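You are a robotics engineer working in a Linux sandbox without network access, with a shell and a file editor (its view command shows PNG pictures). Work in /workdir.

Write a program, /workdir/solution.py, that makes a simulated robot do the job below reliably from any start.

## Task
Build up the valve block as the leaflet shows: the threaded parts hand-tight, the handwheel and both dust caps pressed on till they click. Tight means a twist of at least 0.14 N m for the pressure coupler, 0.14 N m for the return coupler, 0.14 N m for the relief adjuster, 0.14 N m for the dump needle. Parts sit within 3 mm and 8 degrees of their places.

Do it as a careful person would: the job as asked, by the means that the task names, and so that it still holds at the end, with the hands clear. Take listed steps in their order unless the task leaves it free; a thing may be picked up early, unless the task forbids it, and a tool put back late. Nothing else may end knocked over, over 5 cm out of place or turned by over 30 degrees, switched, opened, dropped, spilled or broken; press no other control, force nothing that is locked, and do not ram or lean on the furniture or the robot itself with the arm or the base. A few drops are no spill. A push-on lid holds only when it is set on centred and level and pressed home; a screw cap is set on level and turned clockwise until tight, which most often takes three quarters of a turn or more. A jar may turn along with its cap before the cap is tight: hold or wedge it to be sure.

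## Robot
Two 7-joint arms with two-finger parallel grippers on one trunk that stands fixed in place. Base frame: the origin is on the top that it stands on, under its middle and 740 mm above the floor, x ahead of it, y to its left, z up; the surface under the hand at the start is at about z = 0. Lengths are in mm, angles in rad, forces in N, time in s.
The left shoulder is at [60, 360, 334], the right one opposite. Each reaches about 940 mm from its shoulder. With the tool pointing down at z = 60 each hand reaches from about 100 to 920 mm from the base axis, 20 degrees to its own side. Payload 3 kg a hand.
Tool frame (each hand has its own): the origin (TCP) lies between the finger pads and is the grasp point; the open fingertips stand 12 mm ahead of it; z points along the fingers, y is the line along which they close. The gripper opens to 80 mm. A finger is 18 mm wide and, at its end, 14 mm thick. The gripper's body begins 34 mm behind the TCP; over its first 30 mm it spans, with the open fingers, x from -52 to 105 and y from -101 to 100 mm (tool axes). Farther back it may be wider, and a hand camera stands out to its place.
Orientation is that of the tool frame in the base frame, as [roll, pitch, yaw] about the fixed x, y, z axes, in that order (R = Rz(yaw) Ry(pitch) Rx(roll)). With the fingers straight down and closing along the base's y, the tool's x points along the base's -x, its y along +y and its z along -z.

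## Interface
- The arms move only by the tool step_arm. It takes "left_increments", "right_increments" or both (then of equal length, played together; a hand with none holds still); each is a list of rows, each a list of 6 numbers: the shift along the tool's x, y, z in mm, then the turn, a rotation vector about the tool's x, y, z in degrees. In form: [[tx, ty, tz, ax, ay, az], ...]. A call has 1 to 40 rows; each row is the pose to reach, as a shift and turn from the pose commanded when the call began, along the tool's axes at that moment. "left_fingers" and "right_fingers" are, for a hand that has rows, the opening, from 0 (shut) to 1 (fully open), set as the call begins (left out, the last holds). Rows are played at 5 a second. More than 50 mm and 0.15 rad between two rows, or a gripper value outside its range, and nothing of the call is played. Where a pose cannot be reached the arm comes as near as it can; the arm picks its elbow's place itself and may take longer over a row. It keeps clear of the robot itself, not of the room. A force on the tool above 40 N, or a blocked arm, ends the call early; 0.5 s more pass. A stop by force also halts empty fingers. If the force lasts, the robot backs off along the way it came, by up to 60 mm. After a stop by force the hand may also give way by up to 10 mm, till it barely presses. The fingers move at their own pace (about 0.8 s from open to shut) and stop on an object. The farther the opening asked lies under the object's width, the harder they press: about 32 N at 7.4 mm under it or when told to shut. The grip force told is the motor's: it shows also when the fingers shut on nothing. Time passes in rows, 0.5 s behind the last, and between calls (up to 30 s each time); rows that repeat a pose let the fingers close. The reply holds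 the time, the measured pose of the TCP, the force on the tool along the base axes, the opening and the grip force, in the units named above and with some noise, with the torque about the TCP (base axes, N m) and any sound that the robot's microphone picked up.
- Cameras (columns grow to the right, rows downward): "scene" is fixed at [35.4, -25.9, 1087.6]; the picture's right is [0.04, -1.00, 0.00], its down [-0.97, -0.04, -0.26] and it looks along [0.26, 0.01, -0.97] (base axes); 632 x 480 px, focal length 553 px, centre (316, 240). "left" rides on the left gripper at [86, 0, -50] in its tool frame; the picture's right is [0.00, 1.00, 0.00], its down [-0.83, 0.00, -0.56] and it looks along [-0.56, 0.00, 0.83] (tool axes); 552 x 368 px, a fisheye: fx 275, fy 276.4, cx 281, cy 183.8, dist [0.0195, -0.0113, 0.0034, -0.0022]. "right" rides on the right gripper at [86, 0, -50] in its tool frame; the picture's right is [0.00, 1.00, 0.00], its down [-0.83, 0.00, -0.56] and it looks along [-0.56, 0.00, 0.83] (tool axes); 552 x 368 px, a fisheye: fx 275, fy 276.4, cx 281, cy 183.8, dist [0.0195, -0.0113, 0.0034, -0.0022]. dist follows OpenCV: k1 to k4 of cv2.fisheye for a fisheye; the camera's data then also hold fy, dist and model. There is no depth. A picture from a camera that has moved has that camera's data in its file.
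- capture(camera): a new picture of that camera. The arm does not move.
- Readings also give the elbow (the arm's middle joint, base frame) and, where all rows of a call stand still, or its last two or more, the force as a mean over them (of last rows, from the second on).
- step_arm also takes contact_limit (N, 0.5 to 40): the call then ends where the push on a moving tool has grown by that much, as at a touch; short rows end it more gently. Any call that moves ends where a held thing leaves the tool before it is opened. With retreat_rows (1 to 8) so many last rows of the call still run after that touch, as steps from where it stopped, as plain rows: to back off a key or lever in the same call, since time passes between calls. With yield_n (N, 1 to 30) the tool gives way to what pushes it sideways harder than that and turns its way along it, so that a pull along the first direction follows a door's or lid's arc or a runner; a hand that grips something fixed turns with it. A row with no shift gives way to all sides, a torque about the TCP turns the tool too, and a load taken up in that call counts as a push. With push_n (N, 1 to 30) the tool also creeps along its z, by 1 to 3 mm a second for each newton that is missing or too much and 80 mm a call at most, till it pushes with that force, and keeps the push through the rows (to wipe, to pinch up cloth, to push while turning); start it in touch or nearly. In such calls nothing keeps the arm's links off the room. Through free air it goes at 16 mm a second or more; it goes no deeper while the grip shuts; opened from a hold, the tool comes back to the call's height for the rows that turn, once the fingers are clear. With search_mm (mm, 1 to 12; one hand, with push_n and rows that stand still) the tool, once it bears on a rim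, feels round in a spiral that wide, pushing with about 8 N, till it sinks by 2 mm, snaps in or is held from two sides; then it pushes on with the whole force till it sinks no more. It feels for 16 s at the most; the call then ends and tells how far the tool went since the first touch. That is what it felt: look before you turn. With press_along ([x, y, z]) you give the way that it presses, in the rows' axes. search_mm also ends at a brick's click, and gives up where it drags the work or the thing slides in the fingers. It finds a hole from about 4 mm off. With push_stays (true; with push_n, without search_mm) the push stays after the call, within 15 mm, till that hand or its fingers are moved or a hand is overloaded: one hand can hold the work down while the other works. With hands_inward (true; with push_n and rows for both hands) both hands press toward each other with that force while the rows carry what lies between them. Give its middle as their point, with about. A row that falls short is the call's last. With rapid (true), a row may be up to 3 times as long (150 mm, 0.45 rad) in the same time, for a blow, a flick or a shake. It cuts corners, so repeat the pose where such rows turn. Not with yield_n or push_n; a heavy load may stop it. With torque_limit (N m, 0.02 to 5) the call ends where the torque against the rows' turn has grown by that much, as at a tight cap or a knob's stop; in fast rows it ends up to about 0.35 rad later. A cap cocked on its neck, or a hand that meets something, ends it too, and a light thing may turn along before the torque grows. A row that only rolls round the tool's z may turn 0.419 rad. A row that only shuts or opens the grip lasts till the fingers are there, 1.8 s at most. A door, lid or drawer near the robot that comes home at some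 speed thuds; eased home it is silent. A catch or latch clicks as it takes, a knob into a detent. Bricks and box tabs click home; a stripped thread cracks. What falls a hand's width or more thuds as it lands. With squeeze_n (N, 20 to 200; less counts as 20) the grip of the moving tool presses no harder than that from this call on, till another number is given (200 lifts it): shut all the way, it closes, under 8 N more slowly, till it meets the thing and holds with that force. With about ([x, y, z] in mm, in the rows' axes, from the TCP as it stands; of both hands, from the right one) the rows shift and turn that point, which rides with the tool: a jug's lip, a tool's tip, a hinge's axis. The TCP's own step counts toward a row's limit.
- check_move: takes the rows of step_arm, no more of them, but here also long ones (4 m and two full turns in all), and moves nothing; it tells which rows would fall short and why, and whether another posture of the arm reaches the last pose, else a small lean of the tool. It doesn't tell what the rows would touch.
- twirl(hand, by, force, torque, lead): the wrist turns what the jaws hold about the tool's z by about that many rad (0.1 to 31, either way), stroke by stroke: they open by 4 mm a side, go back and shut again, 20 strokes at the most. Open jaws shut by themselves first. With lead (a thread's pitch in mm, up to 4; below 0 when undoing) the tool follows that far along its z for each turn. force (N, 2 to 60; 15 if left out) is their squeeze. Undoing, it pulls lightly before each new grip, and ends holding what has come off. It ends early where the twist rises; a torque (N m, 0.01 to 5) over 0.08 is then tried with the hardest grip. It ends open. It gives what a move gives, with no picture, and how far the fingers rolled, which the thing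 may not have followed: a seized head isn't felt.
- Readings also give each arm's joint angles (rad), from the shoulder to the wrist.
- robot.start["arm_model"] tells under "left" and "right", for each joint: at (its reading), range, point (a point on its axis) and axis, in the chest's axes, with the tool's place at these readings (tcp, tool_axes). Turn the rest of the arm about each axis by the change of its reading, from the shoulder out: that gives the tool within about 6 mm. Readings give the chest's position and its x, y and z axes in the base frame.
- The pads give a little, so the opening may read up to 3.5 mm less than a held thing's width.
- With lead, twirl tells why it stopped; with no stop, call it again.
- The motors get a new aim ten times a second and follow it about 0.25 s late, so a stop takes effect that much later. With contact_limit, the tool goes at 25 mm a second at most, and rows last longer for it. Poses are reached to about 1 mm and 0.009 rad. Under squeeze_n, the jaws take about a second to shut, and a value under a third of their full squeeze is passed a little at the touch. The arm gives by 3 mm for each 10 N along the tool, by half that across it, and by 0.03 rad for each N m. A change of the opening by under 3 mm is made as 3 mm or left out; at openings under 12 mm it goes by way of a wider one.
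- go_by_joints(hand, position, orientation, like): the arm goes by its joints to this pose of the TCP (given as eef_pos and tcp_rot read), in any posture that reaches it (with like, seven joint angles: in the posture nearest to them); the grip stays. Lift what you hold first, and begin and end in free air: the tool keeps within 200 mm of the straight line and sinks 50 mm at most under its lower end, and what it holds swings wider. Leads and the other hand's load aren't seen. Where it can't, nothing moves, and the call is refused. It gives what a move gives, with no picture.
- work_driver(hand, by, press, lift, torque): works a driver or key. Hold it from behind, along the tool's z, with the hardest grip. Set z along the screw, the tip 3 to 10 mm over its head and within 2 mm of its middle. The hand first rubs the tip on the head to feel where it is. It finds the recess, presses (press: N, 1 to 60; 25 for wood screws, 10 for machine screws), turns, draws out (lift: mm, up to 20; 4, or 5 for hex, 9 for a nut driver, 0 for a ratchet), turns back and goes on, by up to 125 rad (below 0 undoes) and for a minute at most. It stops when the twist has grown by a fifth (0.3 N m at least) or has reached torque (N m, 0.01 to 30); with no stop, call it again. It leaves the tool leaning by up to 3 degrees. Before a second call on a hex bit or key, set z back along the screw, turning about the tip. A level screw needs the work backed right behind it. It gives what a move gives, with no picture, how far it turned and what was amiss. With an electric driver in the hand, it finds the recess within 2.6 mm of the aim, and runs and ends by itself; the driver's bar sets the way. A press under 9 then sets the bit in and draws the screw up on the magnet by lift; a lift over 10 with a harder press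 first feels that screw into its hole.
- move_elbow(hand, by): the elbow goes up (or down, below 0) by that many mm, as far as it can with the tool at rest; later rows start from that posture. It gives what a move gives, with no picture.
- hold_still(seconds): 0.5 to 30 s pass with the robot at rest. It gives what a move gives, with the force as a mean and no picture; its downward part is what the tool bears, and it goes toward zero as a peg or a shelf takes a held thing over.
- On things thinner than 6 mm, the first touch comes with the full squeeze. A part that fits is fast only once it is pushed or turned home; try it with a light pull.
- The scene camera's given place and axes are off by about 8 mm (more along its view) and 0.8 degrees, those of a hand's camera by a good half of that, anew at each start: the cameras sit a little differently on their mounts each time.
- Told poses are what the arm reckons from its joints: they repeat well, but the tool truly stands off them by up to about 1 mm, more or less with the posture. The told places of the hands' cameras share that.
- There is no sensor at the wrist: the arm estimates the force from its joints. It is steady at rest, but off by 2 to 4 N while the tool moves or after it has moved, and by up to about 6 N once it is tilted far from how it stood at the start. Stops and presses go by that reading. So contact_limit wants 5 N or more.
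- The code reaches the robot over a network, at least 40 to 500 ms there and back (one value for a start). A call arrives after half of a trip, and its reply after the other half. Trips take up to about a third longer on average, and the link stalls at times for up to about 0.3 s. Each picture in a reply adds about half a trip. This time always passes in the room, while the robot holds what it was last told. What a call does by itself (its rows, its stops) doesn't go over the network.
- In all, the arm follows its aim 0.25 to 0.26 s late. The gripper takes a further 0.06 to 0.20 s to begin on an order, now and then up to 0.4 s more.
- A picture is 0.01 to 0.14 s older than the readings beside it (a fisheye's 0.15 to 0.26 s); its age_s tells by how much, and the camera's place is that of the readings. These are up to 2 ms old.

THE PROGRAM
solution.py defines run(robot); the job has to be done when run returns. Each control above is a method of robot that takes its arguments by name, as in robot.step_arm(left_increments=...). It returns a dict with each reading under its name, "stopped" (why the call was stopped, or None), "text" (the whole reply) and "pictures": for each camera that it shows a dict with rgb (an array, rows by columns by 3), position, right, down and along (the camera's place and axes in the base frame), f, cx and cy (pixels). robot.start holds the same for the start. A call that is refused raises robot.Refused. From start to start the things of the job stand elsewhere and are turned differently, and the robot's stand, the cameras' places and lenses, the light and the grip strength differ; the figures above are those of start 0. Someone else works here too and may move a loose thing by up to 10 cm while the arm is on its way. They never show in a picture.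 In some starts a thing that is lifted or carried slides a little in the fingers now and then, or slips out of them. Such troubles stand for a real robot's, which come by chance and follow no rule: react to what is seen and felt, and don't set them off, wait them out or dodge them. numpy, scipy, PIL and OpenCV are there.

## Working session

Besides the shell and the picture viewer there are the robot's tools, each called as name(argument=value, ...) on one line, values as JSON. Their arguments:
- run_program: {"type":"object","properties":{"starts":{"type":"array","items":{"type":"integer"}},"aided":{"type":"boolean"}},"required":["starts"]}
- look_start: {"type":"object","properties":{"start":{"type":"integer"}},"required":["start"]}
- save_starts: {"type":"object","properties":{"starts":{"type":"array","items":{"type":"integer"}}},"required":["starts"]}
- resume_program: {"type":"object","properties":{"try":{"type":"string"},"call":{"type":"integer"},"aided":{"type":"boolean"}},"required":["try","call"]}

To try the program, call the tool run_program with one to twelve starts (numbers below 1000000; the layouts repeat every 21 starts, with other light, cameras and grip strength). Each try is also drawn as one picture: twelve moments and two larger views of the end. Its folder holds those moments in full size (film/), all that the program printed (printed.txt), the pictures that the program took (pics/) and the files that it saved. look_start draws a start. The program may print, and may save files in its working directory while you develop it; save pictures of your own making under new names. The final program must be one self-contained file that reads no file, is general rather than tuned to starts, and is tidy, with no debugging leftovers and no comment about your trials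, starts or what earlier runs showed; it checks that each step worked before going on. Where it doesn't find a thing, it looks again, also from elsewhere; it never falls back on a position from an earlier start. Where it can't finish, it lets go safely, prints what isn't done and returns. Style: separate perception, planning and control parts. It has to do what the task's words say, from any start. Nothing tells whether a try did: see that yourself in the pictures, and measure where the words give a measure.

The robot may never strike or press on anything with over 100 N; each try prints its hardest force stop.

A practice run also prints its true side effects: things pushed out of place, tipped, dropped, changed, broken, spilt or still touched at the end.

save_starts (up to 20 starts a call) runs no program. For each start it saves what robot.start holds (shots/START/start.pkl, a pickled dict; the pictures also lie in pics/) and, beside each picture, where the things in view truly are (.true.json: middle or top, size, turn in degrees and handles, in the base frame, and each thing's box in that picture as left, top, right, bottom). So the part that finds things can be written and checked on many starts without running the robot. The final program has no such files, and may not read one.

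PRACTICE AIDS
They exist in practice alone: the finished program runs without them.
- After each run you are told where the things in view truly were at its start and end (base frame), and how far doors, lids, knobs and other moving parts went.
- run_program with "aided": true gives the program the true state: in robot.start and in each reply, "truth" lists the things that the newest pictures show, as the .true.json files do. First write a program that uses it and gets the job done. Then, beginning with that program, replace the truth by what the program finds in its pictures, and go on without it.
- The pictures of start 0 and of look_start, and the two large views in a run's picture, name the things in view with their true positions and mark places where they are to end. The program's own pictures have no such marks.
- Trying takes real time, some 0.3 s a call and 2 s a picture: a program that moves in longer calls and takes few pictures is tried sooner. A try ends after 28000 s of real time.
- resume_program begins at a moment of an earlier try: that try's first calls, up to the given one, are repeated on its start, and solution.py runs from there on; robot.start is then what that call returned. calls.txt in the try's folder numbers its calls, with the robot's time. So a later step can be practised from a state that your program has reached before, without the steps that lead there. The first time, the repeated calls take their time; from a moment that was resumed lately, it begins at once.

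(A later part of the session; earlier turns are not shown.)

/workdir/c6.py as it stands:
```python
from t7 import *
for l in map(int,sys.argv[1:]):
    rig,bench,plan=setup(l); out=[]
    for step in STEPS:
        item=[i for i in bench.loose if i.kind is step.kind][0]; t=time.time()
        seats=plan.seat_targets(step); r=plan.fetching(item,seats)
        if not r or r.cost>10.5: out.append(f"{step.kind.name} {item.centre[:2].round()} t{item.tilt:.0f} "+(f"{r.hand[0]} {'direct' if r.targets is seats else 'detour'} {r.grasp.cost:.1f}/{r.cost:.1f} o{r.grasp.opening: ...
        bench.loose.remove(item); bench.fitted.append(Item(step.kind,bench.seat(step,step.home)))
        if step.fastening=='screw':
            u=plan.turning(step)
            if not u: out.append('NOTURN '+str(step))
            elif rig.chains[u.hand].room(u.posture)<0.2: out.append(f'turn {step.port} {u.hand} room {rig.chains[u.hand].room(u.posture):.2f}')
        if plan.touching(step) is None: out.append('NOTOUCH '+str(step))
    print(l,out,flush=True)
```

```bash
cd /workdir && cat src/45_plan.py
```

```text
# ======================================================================================
# Planning: viewpoints, grasps and the ways to them
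# ======================================================================================

PARKED = np.array([-2.1, -0.1, 0.0, 1.9, 0.0, 1.3, -0.8])
YAWS = np.arange(-180, 180, 15)
WRIST_SPHERE = (0, 0, -200, 66)
RELEASE_GAP = 14.0                           # how much the fingers open to let go
BY_THE_ENDS = 7.0                            # what it costs to take a lying part by its two ends,
BY_RAKING = 7.0                              # and to let one finger draw a part to the middle of the wide open hand
CRUISING = LOOSE_HEIGHT + 2                  # long moves keep over this height
STROKES = (120, 60)                          # these bring the pads back onto a hexagon's flats


def other(hand):
    return HANDS[1 - HANDS.index(hand)]


def lowest(pose, spheres):
    return (pose.apply(spheres[:, :3])[:, 2] - spheres[:, 3]).min()


def part_spheres(item):
    """Spheres that fill a part."""
    inset = min(item.kind.radius, item.kind.height / 2) * 0.8
    heights = np.linspace(inset, item.kind.height - inset, 2 + item.kind.height // 14)
    return np.c_[item.pose.apply(np.outer(heights, UP)), item.kind.radius_at(heights)]


def about(point, yaw):
    """A turn about the upright through a point."""
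    return level(*point, yaw) @ level(*-point)


def pointing_down(place, yaw):
    return place @ Pose(np.zeros(3), turn("z", yaw) @ DOWN)


def stacked(paths):
    """The places and the rotations of the poses along equally long paths."""
    return np.array([[pose.p for pose in path] for path in paths]), np.array([[pose.R for pose in path] for path in paths])


def way_out(goal, direction, over, rise=40):
    """Tool poses from the goal outward, till the tool has risen so far and all of the hand is over this height."""
    rise = max(rise, over - lowest(goal, np.r_[gripper_spheres(40), [WRIST_SPHERE]]))
    return [goal.shifted(direction * share * rise / direction[2]) for share in (0, 0.12, 0.3, 0.5, 0.75, 1)]


@dataclass
class Reach:
    """A way to a piece of work: by the joints to a posture in free air, then straight to the goal."""
    hand: str
    posture: np.ndarray
    path: list                               # tool poses, from the goal out to free air
    cost: float
    stroke: float = 0.0                      # how far the hand has room to turn at its work
    grasp: "Grasp" = None                    # how it takes a part there,
    targets: list = None                     # where that part is to go,
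    onward: "Reach" = None                   # and one way to bring it there

    @property
    def goal(self):
        return self.path[0]

    @property
    def hover(self):
        return self.path[-1]


@dataclass
class Grasp:
    """Tool poses that hold a part in the same way, and differ by a turn about its axis."""
    part: Item
    tools: list
    width: float
    opening: float
    cost: float

    def fits(self, width):
        """Whether fingers that read this opening hold the part as meant; the pads give, a hexagon has corners."""
        return -3.5 < width - self.width < 0.16 * self.width + 1

    def held(self, tool):
        """The part in the frame of one of the tool poses, once the closing fingers have centred it."""
        part = Item(self.part.kind, tool.inverse() @ self.part.pose)
        return Item(part.kind, part.pose.shifted((0, -part.centre[1], 0)))


@dataclass
class Target:
    """A pose for a held part, and the height over which it is to be brought there."""
    pose: Pose
    over: float
    cost: float


def bearing(kind, in_hand):
    """The radius of the band that the pads would meet, and over what length they would bear on it."""
    heights = np.arange(0.5, kind.height)
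    x, _, z = in_hand.apply(np.outer(heights, UP)).T
    radii = kind.radius_at(heights)
    beyond = np.max([PAD_X[0] - x, x - PAD_X[1], PAD_Z[0] - z, z - PAD_Z[1]], 0)
    if beyond.min() > 0:
        return 0.0, 0
    radius = radii[beyond < 2.5].max()
    return radius, int(((beyond <= 0) & (radii > radius - 0.9)).sum())


def grasps(item, floor):
    """Ways to take a part that rests on a floor of this height; their angles differ a little from call to call."""
    kind, styles, found = item.kind, [], []
    heading, swerve = np.degrees(np.arctan2(item.pose.z[1], item.pose.z[0])), RANDOM.uniform(-5, 5)

    def over_floor(point, yaw, pitch, aside=0):
        R = turn("z", yaw) @ turn("y", pitch + swerve * (pitch != 0)) @ DOWN
        tool = Pose(point - aside * R[:, 0], R)
        return tool.shifted(max(0, floor + FINGER_MARGIN - lowest(tool, FINGER_SPHERES)) * UP)

    def spun(tool, step):
        """A standing part can be taken from all sides."""
        return [about(item.centre, yaw) @ tool for yaw in np.arange(swerve, 360 + swerve, step)] if item.stands else [tool]

    if item.stands:
        heights, asides = np.array([0, 4, 8, 11, 14, -5]) + kind.grip, (0, 3.5, -3.5, 6, -6, 9, -9, -12)
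        for pitch, height, aside in grid((0, 15, -15, 25, -25, -33, 35, 45, 55, 65), heights, asides):
            tool = over_floor(item.centre + (height - kind.height / 2) * UP, 0, pitch, aside)
            styles.append((tool, abs(pitch) / 15 + abs(height - kind.grip) / 5 + abs(aside) / 3))
    else:
        for yaw, pitch, height in grid((0, 180), (-25, -15, 0, 15, 30, 45, 55), np.arange(6, kind.height + 5, 4)):
            styles.append((over_floor(item.pose.apply(height * UP), heading + yaw, pitch), abs(pitch) / 60 + abs(height - kind.grip) / 30))
    if abs(item.tilt - 90) < 12:
        for yaw, pitch, aside in grid((90, -90), (-25, -15, 0, 15, 30, 45), (0, 5, -5)):
            tool, cost = over_floor(item.centre, heading + yaw, pitch, aside), BY_THE_ENDS + abs(pitch) / 30 + abs(aside) / 3
            found.append(Grasp(item, [tool], kind.height, min(kind.height + 14, 80), cost))
    for tool, cost in styles:
        radius, length = bearing(kind, tool.inverse() @ item.pose)
        if length >= 5:
            cost += max(0, 12 - length) / 3
            tools = spun(tool, 15 if cost < 5 else 6)
            found += [Grasp(item, tools, 2 * radius, 2.3 * radius + gap, cost + extra) for gap, extra in ((16, 0), (7, 2.5))]
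            if kind.height < 2 * kind.radius or not item.stands:
                tools = [each for side in (-1, 1) for each in spun(tool @ level(0, side * (37.5 - kind.radius)), 6)]
                found.append(Grasp(item, tools, 2 * radius, 80, cost + BY_RAKING))
    return found


class Planner:
    """Works out where the arms are to go; it moves nothing."""

    def __init__(self, rig, bench):
        self.rig, self.bench = rig, bench

    def space(self, hand, opening, without=(), other_posture=PARKED):
        centres, radii, _ = self.rig.chains[other(hand)].spheres([other_posture], gripper_spheres(80))
        solids = self.rig.mast + self.rig.feet + self.bench.obstacles(without)
        return Space(self.rig.chains[hand], gripper_spheres(opening), solids, self.rig.guards, (centres[0], radii))

    def airspace(self, hand, opening=80, held=None, other_posture=PARKED):
        """The space for long moves, which keeps over loose parts whether they are known or not."""
        space = self.space(hand, opening, (), other_posture)
        space.solids.append(box(level(0, 0), (-500, -1500, -10), (1500, 1500, CRUISING - 18)))
        space.solids += [item.hull().grown(8) for item in self.bench.loose + self.bench.fitted if item.top > CRUISING - 26]
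        if held:
            space.tool_spheres = np.r_[space.tool_spheres, part_spheres(held)]
        return space

    def crowding(self, hand, postures):
        """How far the wrist comes within a hand's breadth of the other arm's column, where moves get refused."""
        centres, radii, links = self.rig.chains[hand].spheres(postures, gripper_spheres(0))
        gaps = np.linalg.norm(centres[:, links >= 4, :2] - self.rig.chains[other(hand)].shoulder[:2], axis=-1) - radii[links >= 4]
        return np.maximum(170 - gaps.min(1), 0)

    def effort(self, hand, postures):
        """What it costs to go to these postures and to work in them."""
        chain, moved = self.rig.chains[hand], np.abs(self.rig.posture(other(hand)) - PARKED).max() > 0.3
        shunned = sum(np.abs(postures - posture)[:, :5].max(1) < 0.4 for posture in self.rig.refused[hand])
        elbow_aside = np.abs(np.sin(postures[:, 1]) * np.sin(postures[:, 2]))
        return (0.2 * np.linalg.norm(postures - self.rig.posture(hand), axis=1) + 0.3 * moved + 4 * shunned
                + self.crowding(hand, postures) / 40 + 3 * np.clip(elbow_aside - 0.4, 0, 1)
                + 5 * np.clip(0.35 - chain.room(postures), 0, 1) + 3 * np.clip(np.abs(postures[:, 4]) - 1.5, 0, 0.6))

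    def reach(self, hand, space, paths, costs=0.0, seeds=6):
        """The best of these paths, which have equally many tool poses, that the arm can follow."""
        if not paths:
            return None
        chain = space.chain
        p, R = stacked(paths)
        cost = costs + space.tightness(p, R) + np.abs(p[:, 0, 1] - chain.shoulder[1]) / 900
        for pose in self.rig.barred:
            cost[(np.linalg.norm(p[:, 0] - pose.p, axis=1) < 5) & ((R[:, 0] * pose.R).sum((1, 2)) > 2.98)] = np.inf
        clear = np.flatnonzero(np.isfinite(cost))
        clear = clear[np.argsort(cost[clear])][:30]
        if not len(clear):
            return None
        seeds = max(seeds, 24 // len(clear))
        which = np.repeat(clear, seeds)
        postures, cost = chain.seeds(p[which, 0]), cost[which]
        postures[::seeds] = self.rig.posture(hand)
        strain = np.zeros(len(which))
        for index in range(p.shape[1]):
            before = postures
            postures, good = chain.solve(p[which, index], R[which, index], before, *((8, 0.0) if index else ()))
            good &= (chain.room(postures) > 0.06) & ((np.abs(postures - before).max(1) < 0.5) | (index == 0))
            which, postures, cost, strain = which[good], postures[good], cost[good], strain[good]
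            gap = space.gaps(postures)[:, 2:].min(1) if len(which) else strain
            strain = np.maximum(strain, 0.06 * np.clip(20 - gap, 0, 20) + self.effort(hand, postures))
            which, postures, cost, strain = which[gap > 0], postures[gap > 0], cost[gap > 0], strain[gap > 0]
            if not len(which):
                return None
        best = np.argmin(cost + strain)
        return Reach(hand, postures[best], paths[which[best]], (cost + strain)[best])

    def viewpoints(self, points, distance, times, most, hands=HANDS):
        """Poses from which each point is seen so many times, from differing sides and about so far."""
        options = [option for hand in hands for option in self._camera_places(hand, points, distance, 90 + 8 * most)]
        if not options:
            return []
        cameras = [option.goal @ CAMERA for option in options]
        eyes = np.array([camera.p for camera in cameras])[:, None]
        local = np.array([camera.inverse().apply(points) for camera in cameras])
        across, downward = (np.degrees(np.arctan2(local[..., axis], local[..., 2])) for axis in (0, 1))
        quality = np.clip(3.2 - 2 * np.linalg.norm(local, axis=-1) / distance, 0, 1)
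        quality *= (np.abs(across) < 46) & (np.abs(downward - 5) < 26)
        quality *= in_sight(self.rig.outline() + (self.bench.obstacles(self.bench.loose) if self.bench.leaflet else []), eyes, points)
        directions, costs = unit(points - eyes), np.array([option.cost for option in options])
        wanting, chosen = np.full(len(points), float(times)), []
        while len(chosen) < most:
            gains = np.minimum(quality, wanting).sum(1)
            best = np.argmax(gains / (3 + costs))
            if gains[best] < 0.05 * len(points) / most:
                break
            chosen.append(options[best])
            wanting = np.maximum(wanting - quality[best], 0)
            novelty = np.minimum(np.linalg.norm(directions - directions[best], axis=-1) / 0.7, 1)
            quality = quality * np.where(quality[best] > 0, novelty, 1)
            costs = costs + [0.5 * (option.hand != options[best].hand) * (len(chosen) == 1) for option in options]
        return self._tour(chosen)

    def _camera_places(self, hand, points, distance, count):
        targets = points[RANDOM.integers(len(points), size=count)]
        azimuth, elevation = RANDOM.uniform(-180, 180, count), RANDOM.uniform(40, 88, count)
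        R = turn("z", azimuth + RANDOM.normal(0, 12, count)) @ turn("y", np.clip(elevation - 62, -12, 25)) @ DOWN
        p = targets - distance * (turn("z", azimuth) @ turn("y", elevation))[:, :, 0] - R @ CAMERA.p
        p[:, 2] = np.maximum(p[:, 2], CRUISING + 18)
        space, which = self.airspace(hand), np.tile(np.arange(count), 2)
        seeds = space.chain.seeds(p[which])
        seeds[:, 4] = np.clip(seeds[:, 4], -0.5, 0.5)
        postures, good = space.chain.solve(p[which], R[which], seeds)
        good &= (space.chain.room(postures) > 0.12) & (space.gaps(postures).min(1) > 14) & (np.abs(postures[:, 4]) < 1.8)
        costs = self.effort(hand, postures) + np.abs(p[which, 1] - space.chain.shoulder[1]) / 400
        return [Reach(hand, postures[i], [Pose(p[which[i]], R[which[i]])], costs[i]) for i in np.flatnonzero(good)]

    def _tour(self, reaches):
        """The reaches hand by hand, each time the nearest next."""
        tour = []
        for hand in sorted(HANDS, key=lambda hand: -np.abs(self.rig.posture(hand) - PARKED).max()):
            left, posture = [reach for reach in reaches if reach.hand == hand], self.rig.posture(hand)
            while left:
                tour.append(left.pop(int(np.argmin([np.linalg.norm(reach.posture - posture) for reach in left]))))
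                posture = tour[-1].posture
        return tour

    def picking(self, hand, item, grasp):
        """The best way for this hand to one of the grasp's tool poses, and out again with the part."""
        space, paths, costs = self.space(hand, grasp.opening, [item]), [], []
        space.tool_spheres = gripper_spheres(*np.arange(grasp.opening, grasp.width, -25))
        roomy = np.isfinite(space.tightness(*stacked([[tool] for tool in grasp.tools])))
        if not roomy.any():
            return None
        spheres = part_spheres(item)
        rise = max(CRUISING - lowest(level(0, 0), spheres), 40)
        apart = [solid for solid in space.solids if (distance_to([solid], spheres[:, :3]) > spheres[:, 3] - 1).all()]
        for tool in compress(grasp.tools, roomy):
            held = part_spheres(grasp.held(tool))
            for index, way in enumerate([UP] if tool.z[2] < -0.99 else [-tool.z, UP]):
                path = way_out(tool, way, CRUISING, rise)
                if (distance_to(apart, np.array([pose.apply(held[:, :3]) for pose in path])) > held[:, 3] - 1).all():
                    paths.append(path)
                    costs.append(0.3 * index)
        return self.reach(hand, space, paths, np.array(costs))

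    def placing(self, hand, held, width, targets):
        """The best way to bring a held part to one of the targets, turned to any yaw."""
        away = held.pose.R.T @ UP
        in_hand = held.pose @ level(0, 0, 0, np.degrees(np.arctan2(away[1] * (abs(away[0]) > 0.2), away[0])))
        paths, costs = [], []
        for target in targets:
            part = Item(held.kind, target.pose)
            first = way_out(target.pose @ in_hand.inverse(), UP, max(target.over, part.top + 18), target.over - part.bottom)
            for spin in (about(part.centre, yaw) for yaw in YAWS):
                paths.append([spin @ tool for tool in first])
                costs.append(target.cost + (spin @ target.pose).z[0] + np.hypot(*target.pose.z[:2]))
        return self.reach(hand, self.space(hand, width + RELEASE_GAP), paths, np.array(costs))

    def headroom(self):
        """The height from which the hand comes down to the ports."""
        return max([BLOCK.size[2]] + [item.top for item in self.bench.fitted]) + 25

    def seat_targets(self, step):
        """Where a part may be let go at its port. One that drops in may be let go higher at need."""
        lifts = (0, 4, 8, 13) if step.fastening == "none" else (0,)
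        return [Target(self.bench.seat(step, step.entry + lift), self.headroom(), lift / 5) for lift in lifts]

    def free_targets(self, kind, tilt, avoid):
        """Roomy places to set a part down and take it anew, away from a place that did not serve."""
        spots = grid(range(300, 541, 30), range(-600, 601, 30), (0,))
        room = distance_to(self.rig.outline() + self.bench.obstacles(), spots + 10 * UP)
        far = np.linalg.norm(spots - self.bench.block.p, axis=1)
        cost = np.clip(110 - room, 0, None) / 20 + far / 300 + 9 * (np.linalg.norm(spots - avoid, axis=1) < 50)
        chosen = []
        for _ in range(3):
            chosen.append(Target(kind.resting(spots[cost.argmin()] + UP, 0, tilt), CRUISING, cost.min()))
            cost = cost + 9 * (np.linalg.norm(spots - spots[cost.argmin()], axis=1) < 120)
        return chosen

    def board_targets(self, kind, tilt):
        """Places near the boards' edges, where the hand can come in lower than on the bench."""
        return [Target(kind.resting(self.bench.place(board).apply((x, y, board.size[2] + 1)), 0, tilt), CRUISING, 2)
                for board in (POPPET_BOARD, COUPLER_BOARD)
                for x, y in ((0, board.size[1] - 16), (0, 16 - board.size[1]))]

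    def transfer(self, item, targets):
        """The best pick of a part from which the same hand can set it at one of the targets, or None."""
        best, floor = None, self.bench.floor_under(item)
        ends = [item, item.reversed()] if item.kind.reversible and item.tilt > 35 else [item]
        hands = sorted(HANDS, key=lambda hand: abs(self.rig.chains[hand].shoulder[1] - item.centre[1]))
        for grasp in sorted((grasp for end in ends for grasp in grasps(end, floor)), key=lambda grasp: grasp.cost):
            for hand in hands:
                budget = (best.cost if best else np.inf) - grasp.cost
                pick = self.picking(hand, item, grasp) if budget > 3 else None
                if pick and pick.cost < budget - 1:
                    place = self.placing(hand, grasp.held(pick.goal), grasp.width, targets)
                    if place and pick.cost + place.cost < budget:
                        best = replace(pick, cost=grasp.cost + pick.cost + place.cost, grasp=grasp, targets=targets, onward=place)
        return best

    def fetching(self, item, seats):
        """A transfer to a part's seat, or to a handier place first where that is much the easier."""
        direct = self.transfer(item, seats)
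        detour = None if direct and direct.cost < 11 else self.restaging(item)
        return direct if direct and not (detour and detour.cost + 5 < direct.cost) else detour

    def restaging(self, item):
        """A transfer that brings a part nearer to standing upright where both hands can get at it."""
        kind, lying = item.kind, 90 + item.kind.lean
        if item.tilt < 35:
            return self.transfer(item, self.free_targets(kind, 0, item.centre))
        if item.tilt > 145:
            return self.transfer(item, self.free_targets(kind, lying, item.centre) + self.board_targets(kind, lying))
        return self.transfer(item, self.free_targets(kind, lying, item.centre))

    def hindrance(self, item):
        """The nearest loose part that may keep the hands from this one, and that can itself be moved."""
        near = sorted(self.bench.loose, key=lambda part: np.linalg.norm(part.centre - item.centre))
        return next((part for part in near if 0 < np.linalg.norm(part.centre - item.centre) < 140 and self.restaging(part)), None)

    def _at_port(self, step, opening, paths):
        """The best way along one of these paths, by an arm that is not folded to its joints' ends if that can be."""
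        reaches = [self.reach(hand, self.space(hand, opening, self.bench.stack(step)), paths) for hand in HANDS]
        return min(filter(None, reaches), default=None,
                   key=lambda reach: reach.cost - 15 * min(self.rig.chains[reach.hand].room(reach.posture), 0.3))

    def turning(self, step):
        """A way to a threaded part in its port with room for a stroke, which ends at the path's start."""
        for stroke, lift in product(STROKES, (0, 2)):
            tool = self.bench.seat(step, step.home + step.kind.grip + lift)
            paths = [[pointing_down(tool, yaw - back) for back in np.arange(stroke, 0, -10)]
                     + way_out(pointing_down(tool, yaw), UP, self.headroom()) for yaw in range(-180, 180, 10)]
            reach = self._at_port(step, step.kind.twirl_opening, paths)
            if reach:
                return replace(reach, stroke=stroke)
        return None

    def touching(self, step):
        """A way for the fingers down onto the top of a part in its port, and to both sides of one that drops in."""
        tool = self.bench.seat(step, max(step.home + step.kind.height + 1, BLOCK.size[2] + FINGERTIP + 2.5))
        opening = (2 * step.kind.radius + 12) * (step.fastening == "none")
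        return self._at_port(step, opening, [way_out(pointing_down(tool, yaw), UP, self.headroom()) for yaw in YAWS])
```

```bash
cd /workdir && (OMP_NUM_THREADS=1 python c6.py 0 1 2 3 4 5 6 7 8 9 10 > o1.txt 2>&1 &) ; (OMP_NUM_THREADS=1 python c6.py 11 12 13 14 15 16 17 18 19 20 > o2.txt 2>&1 &) ; cat src/60_look.py src/70_work.py src/80_job.py
```

```text
# ======================================================================================
# Control: looking round
# ======================================================================================

class Lost(Trouble):
    """A part is nowhere to be found."""


class Lookout:
    """Takes the cameras to where they are needed, and keeps what is known of the bench up to date."""

    def __init__(self, arms):
        self.arms, self.rig, self.plan, self.bench = arms, arms.rig, arms.plan, arms.plan.bench
        self.trail = []                      # where parts were last seen or held before they went missing

    def watch(self, points, distance, times, most, hands=HANDS):
        """Views of these points; from farther off where the arms cannot get so near."""
        views = []
        for factor in (1, 1.4, 1.9):
            for reach in self.plan.viewpoints(points, factor * distance, times, most, hands):
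                with suppress(Trouble):
                    self.arms.go(reach)
                    if self.rig.width(reach.hand) < 75:
                        self.rig.fingers(reach.hand, 80)
                    views.append(self.rig.view(reach.hand))
            if len(views) >= 2:
                break
        return views

    def clues(self, views, wary=True):
        if not views:
            raise Blocked("cannot bring a camera to where it is needed")
        return [Clues(view, self.bench, self.rig.outline(), wary) for view in views]

    def find_fixtures(self):
        """Finds the block and the leaflet, and calibrates the cameras on the block and the boards."""
        bench, views = self.bench, []
        for _ in range(3):
            bench.leaflet = None
            views += self.watch(grid(range(150, 701, 50), range(-500, 501, 50), (40,)), 520, 2, 4)
            bench.block = find_block(views)
            if bench.block:
                calibrate(views, bench, self.rig.mounts)
                bench.leaflet = find_leaflet(views, bench.block)
            if bench.leaflet:
                holes = np.array([hole.pose.p + 2 * UP for hole in bench.holes()])
                close = [view for hand, side in zip(HANDS, (1, -1))
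                         for view in self.watch(holes[side * (holes[:, 1] - bench.block.p[1]) > -100], 180, 4, 6, [hand])]
                if calibrate(views + close, bench, self.rig.mounts) > 0.7:
                    bench.leaflet = find_leaflet(views + close, bench.block) or bench.leaflet
                    return close
        raise Trouble("cannot find the valve block and its leaflet")

    def places(self, low, high, spacing):
        """Points just over the bench, between these corners, where a part could be."""
        first, last = self.bench.block.p + WORK_AREA
        low, high = np.maximum(low, first), np.minimum(high, last)
        points = grid(*(np.arange(a + (b - a) % spacing / 2, b, spacing) for a, b in zip(low[:2], high[:2])), (0,))
        points[:, 2] = self.bench.floor(points) + 12
        return points[distance_to(self.rig.outline() + self.bench.stand(), points) > 10]

    def survey(self, views=()):
        """Finds all loose parts afresh."""
        low, high = self.bench.block.p + WORK_AREA
        clues = self.clues([*views, *self.watch(self.places(low, high, 40), 270, 2, 20)])
        self.bench.loose.clear()
        review(clues, self.bench)
        discover(clues, self.bench, low, high)

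    def search(self, kind):
        """Looks for a missing part: round where it was last, then everywhere."""
        for spot, radius in [(spot, 120) for spot in self.trail[:-3:-1]] + [(spot, 240) for spot in self.trail[-1:]]:
            clues = self.clues(self.watch(self.places(spot - radius, spot + radius, 30), 230, 3, radius // 24))
            review(clues, self.bench)
            discover(clues, self.bench, spot - radius, spot + radius)
            if any(item.kind is kind for item in self.bench.loose):
                return
        self.survey()

    def inspect(self, item):
        """Looks at a loose part from close by. Returns it as it is seen there, or None, and the clues."""
        body = item.pose.apply(grid((-5, 5), (-5, 5), np.linspace(5, item.kind.height, 3)))
        clues = self.clues(self.watch(np.r_[self.places(item.centre - 45, item.centre + 45, 30), body], 160, 2, 2))
        self.bench.loose.remove(item)
        review(clues, self.bench)
        unclaimed = deepcopy(clues)
        discover(clues, self.bench, item.centre - 30, item.centre + 30)
        there = [seen for seen in self.bench.loose if seen.kind is item.kind and np.linalg.norm(seen.centre - item.centre) < 25]
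        return (there[-1] if there else None), unclaimed

    def locate(self, kind):
        """A loose part of this kind, just seen from close by, and the clues that show it."""
        for searches in range(SEARCHES + 1):
            if searches:
                self.search(kind)
            for _ in range(3):
                best = max((item for item in self.bench.loose if item.kind is kind), key=lambda item: item.match, default=None)
                if best:
                    item, clues = self.inspect(best)
                    if item:
                        return item, clues
                    self.trail.append(best.centre)
        raise Lost(f"cannot find the {kind.name}")

    def lose(self, item):
        """Notes that a loose part has left its place."""
        self.bench.loose.remove(item)
        self.trail.append(item.centre)

    def confirm(self, hand, item, clues):
        """A part that is about to be picked, as these clues and a last view from the hand over it show it."""
        last, = self.clues([self.rig.view(hand)], clues[0].wary)
        for known in self.bench.loose + self.bench.fitted:
            if known is not item:
                last.claim(known)
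        seen = refit([last], item)
        aside = np.linalg.norm(np.cross(seen.centre - item.centre, unit(item.centre - last.view.camera.p)))
        if seen.match < 0 or (seen.match > CLEAR_MATCH and aside > 3.5):
            self.lose(item)
            raise Trouble(f"the {item.kind.name} is no longer where it was")
        return refit(clues + [last], item)

    def examine(self, item):
        """Finds out how a part stands that is known to be on its port. Returns the clues that show it."""
        points = item.centre + grid((-15, 15), (-15, 15), (item.kind.height / 2,))
        clues = self.clues(self.watch(points, 150, 2, 2), False)
        item.pose = fit_part(clues, item, SLIDE, ((2, 4), (0.8, 1), (0.4, 1))).pose
        return clues


# ======================================================================================
# Control: handling the parts
# ======================================================================================

@dataclass
class Load:
    """A part between a hand's fingers, with its pose in the tool frame, and the transfer that it is part of."""
    hand: str
    part: Item
    width: float
    transfer: Reach


class Fitter:
    """Picks parts up, sets them in or down, screws them tight, presses them home and feels how they sit."""

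    def __init__(self, lookout):
        self.lookout, self.arms, self.rig = lookout, lookout.arms, lookout.rig
        self.plan, self.bench = lookout.plan, lookout.bench
        self.load = None

    def pick(self, item, clues, planning):
        """Takes a part up in the way that planning() gives. Returns the targets that it is then meant for."""
        rig = self.rig
        with self.arms.at(planning) as reach:
            hand, grasp, way = reach.hand, reach.grasp, reach.hover.p - reach.goal.p
            above = way * min(1, (item.top + 4 - lowest(reach.goal, FINGER_SPHERES)) / way[2])
            rig.glide(hand, reach.goal.shifted(above + 12 * unit(way)), opening=grasp.opening)
            goal = self.lookout.confirm(hand, item, clues).pose @ item.pose.inverse() @ reach.goal
            if rig.lower(hand, goal, above, 5, 8) > 1.5 or np.linalg.norm(rig.pose(hand).p - goal.p) > 3:
                rig.barred.append(reach.goal)
                raise Trouble(f"the hand did not get all the way down to the {item.kind.name}")
            if not grasp.fits(rig.fingers(hand, 0)):
                rig.fingers(hand, grasp.opening)
                raise Trouble(f"the fingers did not close on the {item.kind.name} as they should")
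            self.lookout.lose(item)
            self.load = Load(hand, grasp.held(reach.goal), rig.width(hand), reach)
        if not -5 < rig.width(hand) - self.load.width < RELEASE_GAP / 2:
            raise Slipped(f"the {item.kind.name} did not come up with the hand")
        return reach.targets

    def _carrying(self, targets):
        """The way to one of the targets; at need the one that was planned with the pick, or else the way back."""
        load = self.load
        known = load.transfer.onward if targets is load.transfer.targets else load.transfer
        return self.arms.at(lambda: self.plan.placing(load.hand, load.part, load.width, targets) or known, load.part)

    def _release(self):
        load, self.load = self.load, None
        self.rig.fingers(load.hand, load.width + RELEASE_GAP)
        return Item(load.part.kind, self.rig.pose(load.hand) @ load.part.pose)

    def set_down(self, targets):
        with self._carrying(targets) as reach:
            self.rig.lower(reach.hand, reach.goal.shifted(-1.0 * UP), 20 * UP, 1.5, 6)
            self.bench.loose.append(self._release())

    def put_by(self):
        """Sets the held part down on a free place as it stood before, or else on what is under the hand."""
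        hand, part = self.load.hand, self.load.transfer.grasp.part
        try:
            self.set_down(self.plan.free_targets(part.kind, round(part.tilt) if part.stands else 90 + part.kind.lean, part.centre))
        except Blocked:
            tool = self.rig.pose(hand)
            self.rig.glide(hand, tool.shifted(-tool.p[2] * UP), 10, contact_limit=6)
            self.lookout.trail.append(self._release().centre)
            self.rig.glide(hand, tool)

    def insert(self, step, seats):
        """Sets the held part in or on its port, feeling round where it does not go in at once, and lets go."""
        rig, load = self.rig, self.load
        with self._carrying(seats) as reach:
            hand, foot = reach.hand, reach.goal @ load.part.pose
            above = (self.bench.mouth(step) + 6 - foot.p[2]) * UP
            rig.glide(hand, reach.goal.shifted(above + 12 * UP), 10)
            middle = reach.goal.shifted(block_drift(rig.view(hand), self.bench))
            shortfalls = []
            for aside in PROBES:
                shortfalls.append(rig.lower(hand, middle.shifted(aside), above, 1.5, 7))
                if shortfalls[-1] < 2.2:
                    break
                rig.glide(hand, middle.shifted(aside + above), 5)
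            else:
                if min(shortfalls) > 6:
                    raise Trouble(f"the {step} does not go in")
                rig.lower(hand, middle.shifted(PROBES[np.argmin(shortfalls)]), above, 1.5, 7)
            self._release()

    def screw(self, step):
        """Turns a threaded part clockwise, stroke by stroke. Returns whether it got tight."""
        with self.arms.at(lambda: self.plan.turning(step)) as reach:
            hand, rig, stroke = reach.hand, self.rig, reach.stroke
            rig.glide(hand, Pose(reach.goal.p + (step.entry - step.home) * UP, reach.hover.R), 8, step.kind.twirl_opening)
            for _ in range(int(360 * ((step.entry - step.home) / THREAD_PITCH + 3) / stroke)):
                stop = rig.twirl(hand, stroke) or rig.roll_to(hand, reach.hover.R)
                if stop:
                    rig.fingers(hand, step.kind.twirl_opening)
                    if "rose to the torque" in stop or "hold nothing" in stop:
                        return "rose to the torque" in stop
                    rig.refused[hand].append(reach.posture)
                    raise Trouble(f"the turning was stopped: {stop}")
        return False

    def gauge(self, step):
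        """Feels with the shut fingertips how high a part stands in its port; presses a push fit home first.

        Returns the height of its foot, or None where it is not there.
        """
        rig, kind = self.rig, step.kind
        with self.arms.at(lambda: self.plan.touching(step)) as reach:
            hand = reach.hand

            def touch(foot, pace, force):
                """Heads for the top of the part as if its foot were this high; returns how high that turns out to be."""
                depth = reach.goal.p[2] - FINGERTIP - kind.height - foot
                rig.glide(hand, reach.goal.shifted(-depth * UP), pace, contact_limit=force)
                return rig.pose(hand).p[2] - FINGERTIP - kind.height

            rig.glide(hand, reach.hover, opening=0)
            foot = touch(step.entry + 2, 3, 8)
            if foot < step.entry + 3.5:
                foot = touch(step.home - 8, 0.6, 8)
            if step.fastening == "press" and step.home - 2 < foot < step.entry + 3.5:
                foot = touch(step.home - 15, 0.5, PRESS_FORCE)
            if step.fastening == "none" and abs(foot - step.home) < 3:
                rig.glide(hand, reach.goal.shifted(18 * UP))
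                rig.fingers(hand, 2 * kind.radius + 12)
                rig.glide(hand, reach.goal, 5, contact_limit=8)
                girth = rig.fingers(hand, 0)
                rig.fingers(hand, 2 * kind.radius + 12)
                if abs(girth - 2 * kind.radius_at(kind.height) + 0.8) > 2:
                    return None
            return foot if foot > step.home - 3 else None


# ======================================================================================
# The job
# ======================================================================================

class Job:
    """The leaflet's steps in their order, each checked and tried anew where it went wrong."""

    def __init__(self, robot):
        self.rig, self.bench = Rig(robot), Bench()
        self.plan = Planner(self.rig, self.bench)
        self.arms = Arms(self.rig, self.plan)
        self.lookout = Lookout(self.arms)
        self.fitter = Fitter(self.lookout)
        self.done = []
        self.placed = None                   # the current step's part, once it is at its port

    def build(self):
        self.arms.rise(350)
        self.lookout.survey(self.lookout.find_fixtures())
        for step in STEPS:
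            self.fit(step)
            self.done.append(step)

    def fit(self, step):
        self.rig.barred, self.rig.sounds = [], ""
        for _ in range(ATTEMPTS):
            try:
                if not self.placed:
                    self.bring(step)
                return self.fasten(step)
            except Lost:
                raise
            except Trouble as trouble:
                print(f"{step}: {trouble}")
                self.empty_hand(step, isinstance(trouble, Slipped))
        raise Trouble(f"gave up on the {step}")

    def bring(self, step):
        """Fetches the step's part and sets it at its port, by way of another place if it lies awkwardly."""
        seats = self.plan.seat_targets(step)
        for _ in range(4):
            item, clues = self.lookout.locate(step.kind)
            try:
                targets = self.fitter.pick(item, clues, lambda: self.plan.fetching(item, seats))
            except Blocked:
                self.make_room(item)
                continue
            if targets is seats:
                self.fitter.insert(step, seats)
                return self.note_placed(step)
            self.fitter.set_down(targets)
        raise Trouble(f"cannot get a fitting grip on the {step.kind.name}")

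    def make_room(self, item):
        neighbour = self.plan.hindrance(item)
        if not neighbour:
            raise Trouble(f"found no way to take the {item.kind.name}")
        neighbour, clues = self.lookout.inspect(neighbour)
        if neighbour:
            self.move_aside(neighbour, clues)

    def move_aside(self, item, clues):
        self.fitter.set_down(self.fitter.pick(item, clues, lambda: self.plan.restaging(item)))

    def note_placed(self, step):
        self.placed = Item(step.kind, self.bench.seat(step, step.home if step.fastening == "none" else step.entry))
        self.bench.fitted.append(self.placed)

    def note_gone(self):
        self.bench.fitted.remove(self.placed)
        self.lookout.trail.append(self.placed.centre)
        self.placed = None

    def fasten(self, step):
        """Screws or presses the placed part home, and checks how it sits."""
        tight = step.fastening != "screw" or self.fitter.screw(step)
        foot = self.fitter.gauge(step)
        if foot is None:
            self.note_gone()
            raise Trouble("it is not in its port")
        if foot > max(step.home + SEAT_TOLERANCE, step.entry * (step.fastening == "screw")):
            self.take_back(step, foot)
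            raise Trouble(f"it stood {foot - step.home:.0f} mm too high")
        if not tight or foot > step.home + SEAT_TOLERANCE:
            raise Trouble("it is not tight yet")
        if step.fastening == "press" and "snap" not in self.rig.sounds:
            raise Trouble("it has not clicked yet")
        self.placed.pose, self.placed = self.bench.seat(step, step.home), None

    def take_back(self, step, foot):
        """Takes a part that sits badly off its port, for a fresh start."""
        self.note_gone()
        item = Item(step.kind, self.bench.seat(step, foot))
        self.bench.loose.append(item)
        try:
            self.move_aside(item, self.lookout.examine(item))
        finally:
            if item in self.bench.loose:
                self.bench.loose.remove(item)
                self.note_placed(step)

    def empty_hand(self, step, slipped):
        """Sets down what is still held, or notes where it fell."""
        load = self.fitter.load
        if load and not slipped:
            with suppress(Trouble):
                self.fitter.put_by()
        if self.fitter.load:
            spot = self.rig.pose(load.hand).p
            self.lookout.trail.append(spot)
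            self.fitter.load = None
            self.rig.fingers(load.hand, 80)
            if load.part.kind is step.kind and np.linalg.norm((spot - self.bench.seat(step, 0).p)[:2]) < 20:
                self.note_placed(step)

    def finish(self):
        for hand in HANDS:
            with suppress(Trouble):
                self.arms.park(hand)


def run(robot):
    job = Job(robot)
    try:
        job.build()
    except Trouble as trouble:
        print(f"Stopped: {trouble}.")
    finally:
        job.finish()
        left = [str(step) for step in STEPS if step not in job.done]
        print("Not done: " + ", ".join(left) + "." if left else "The valve block is built up.")
```

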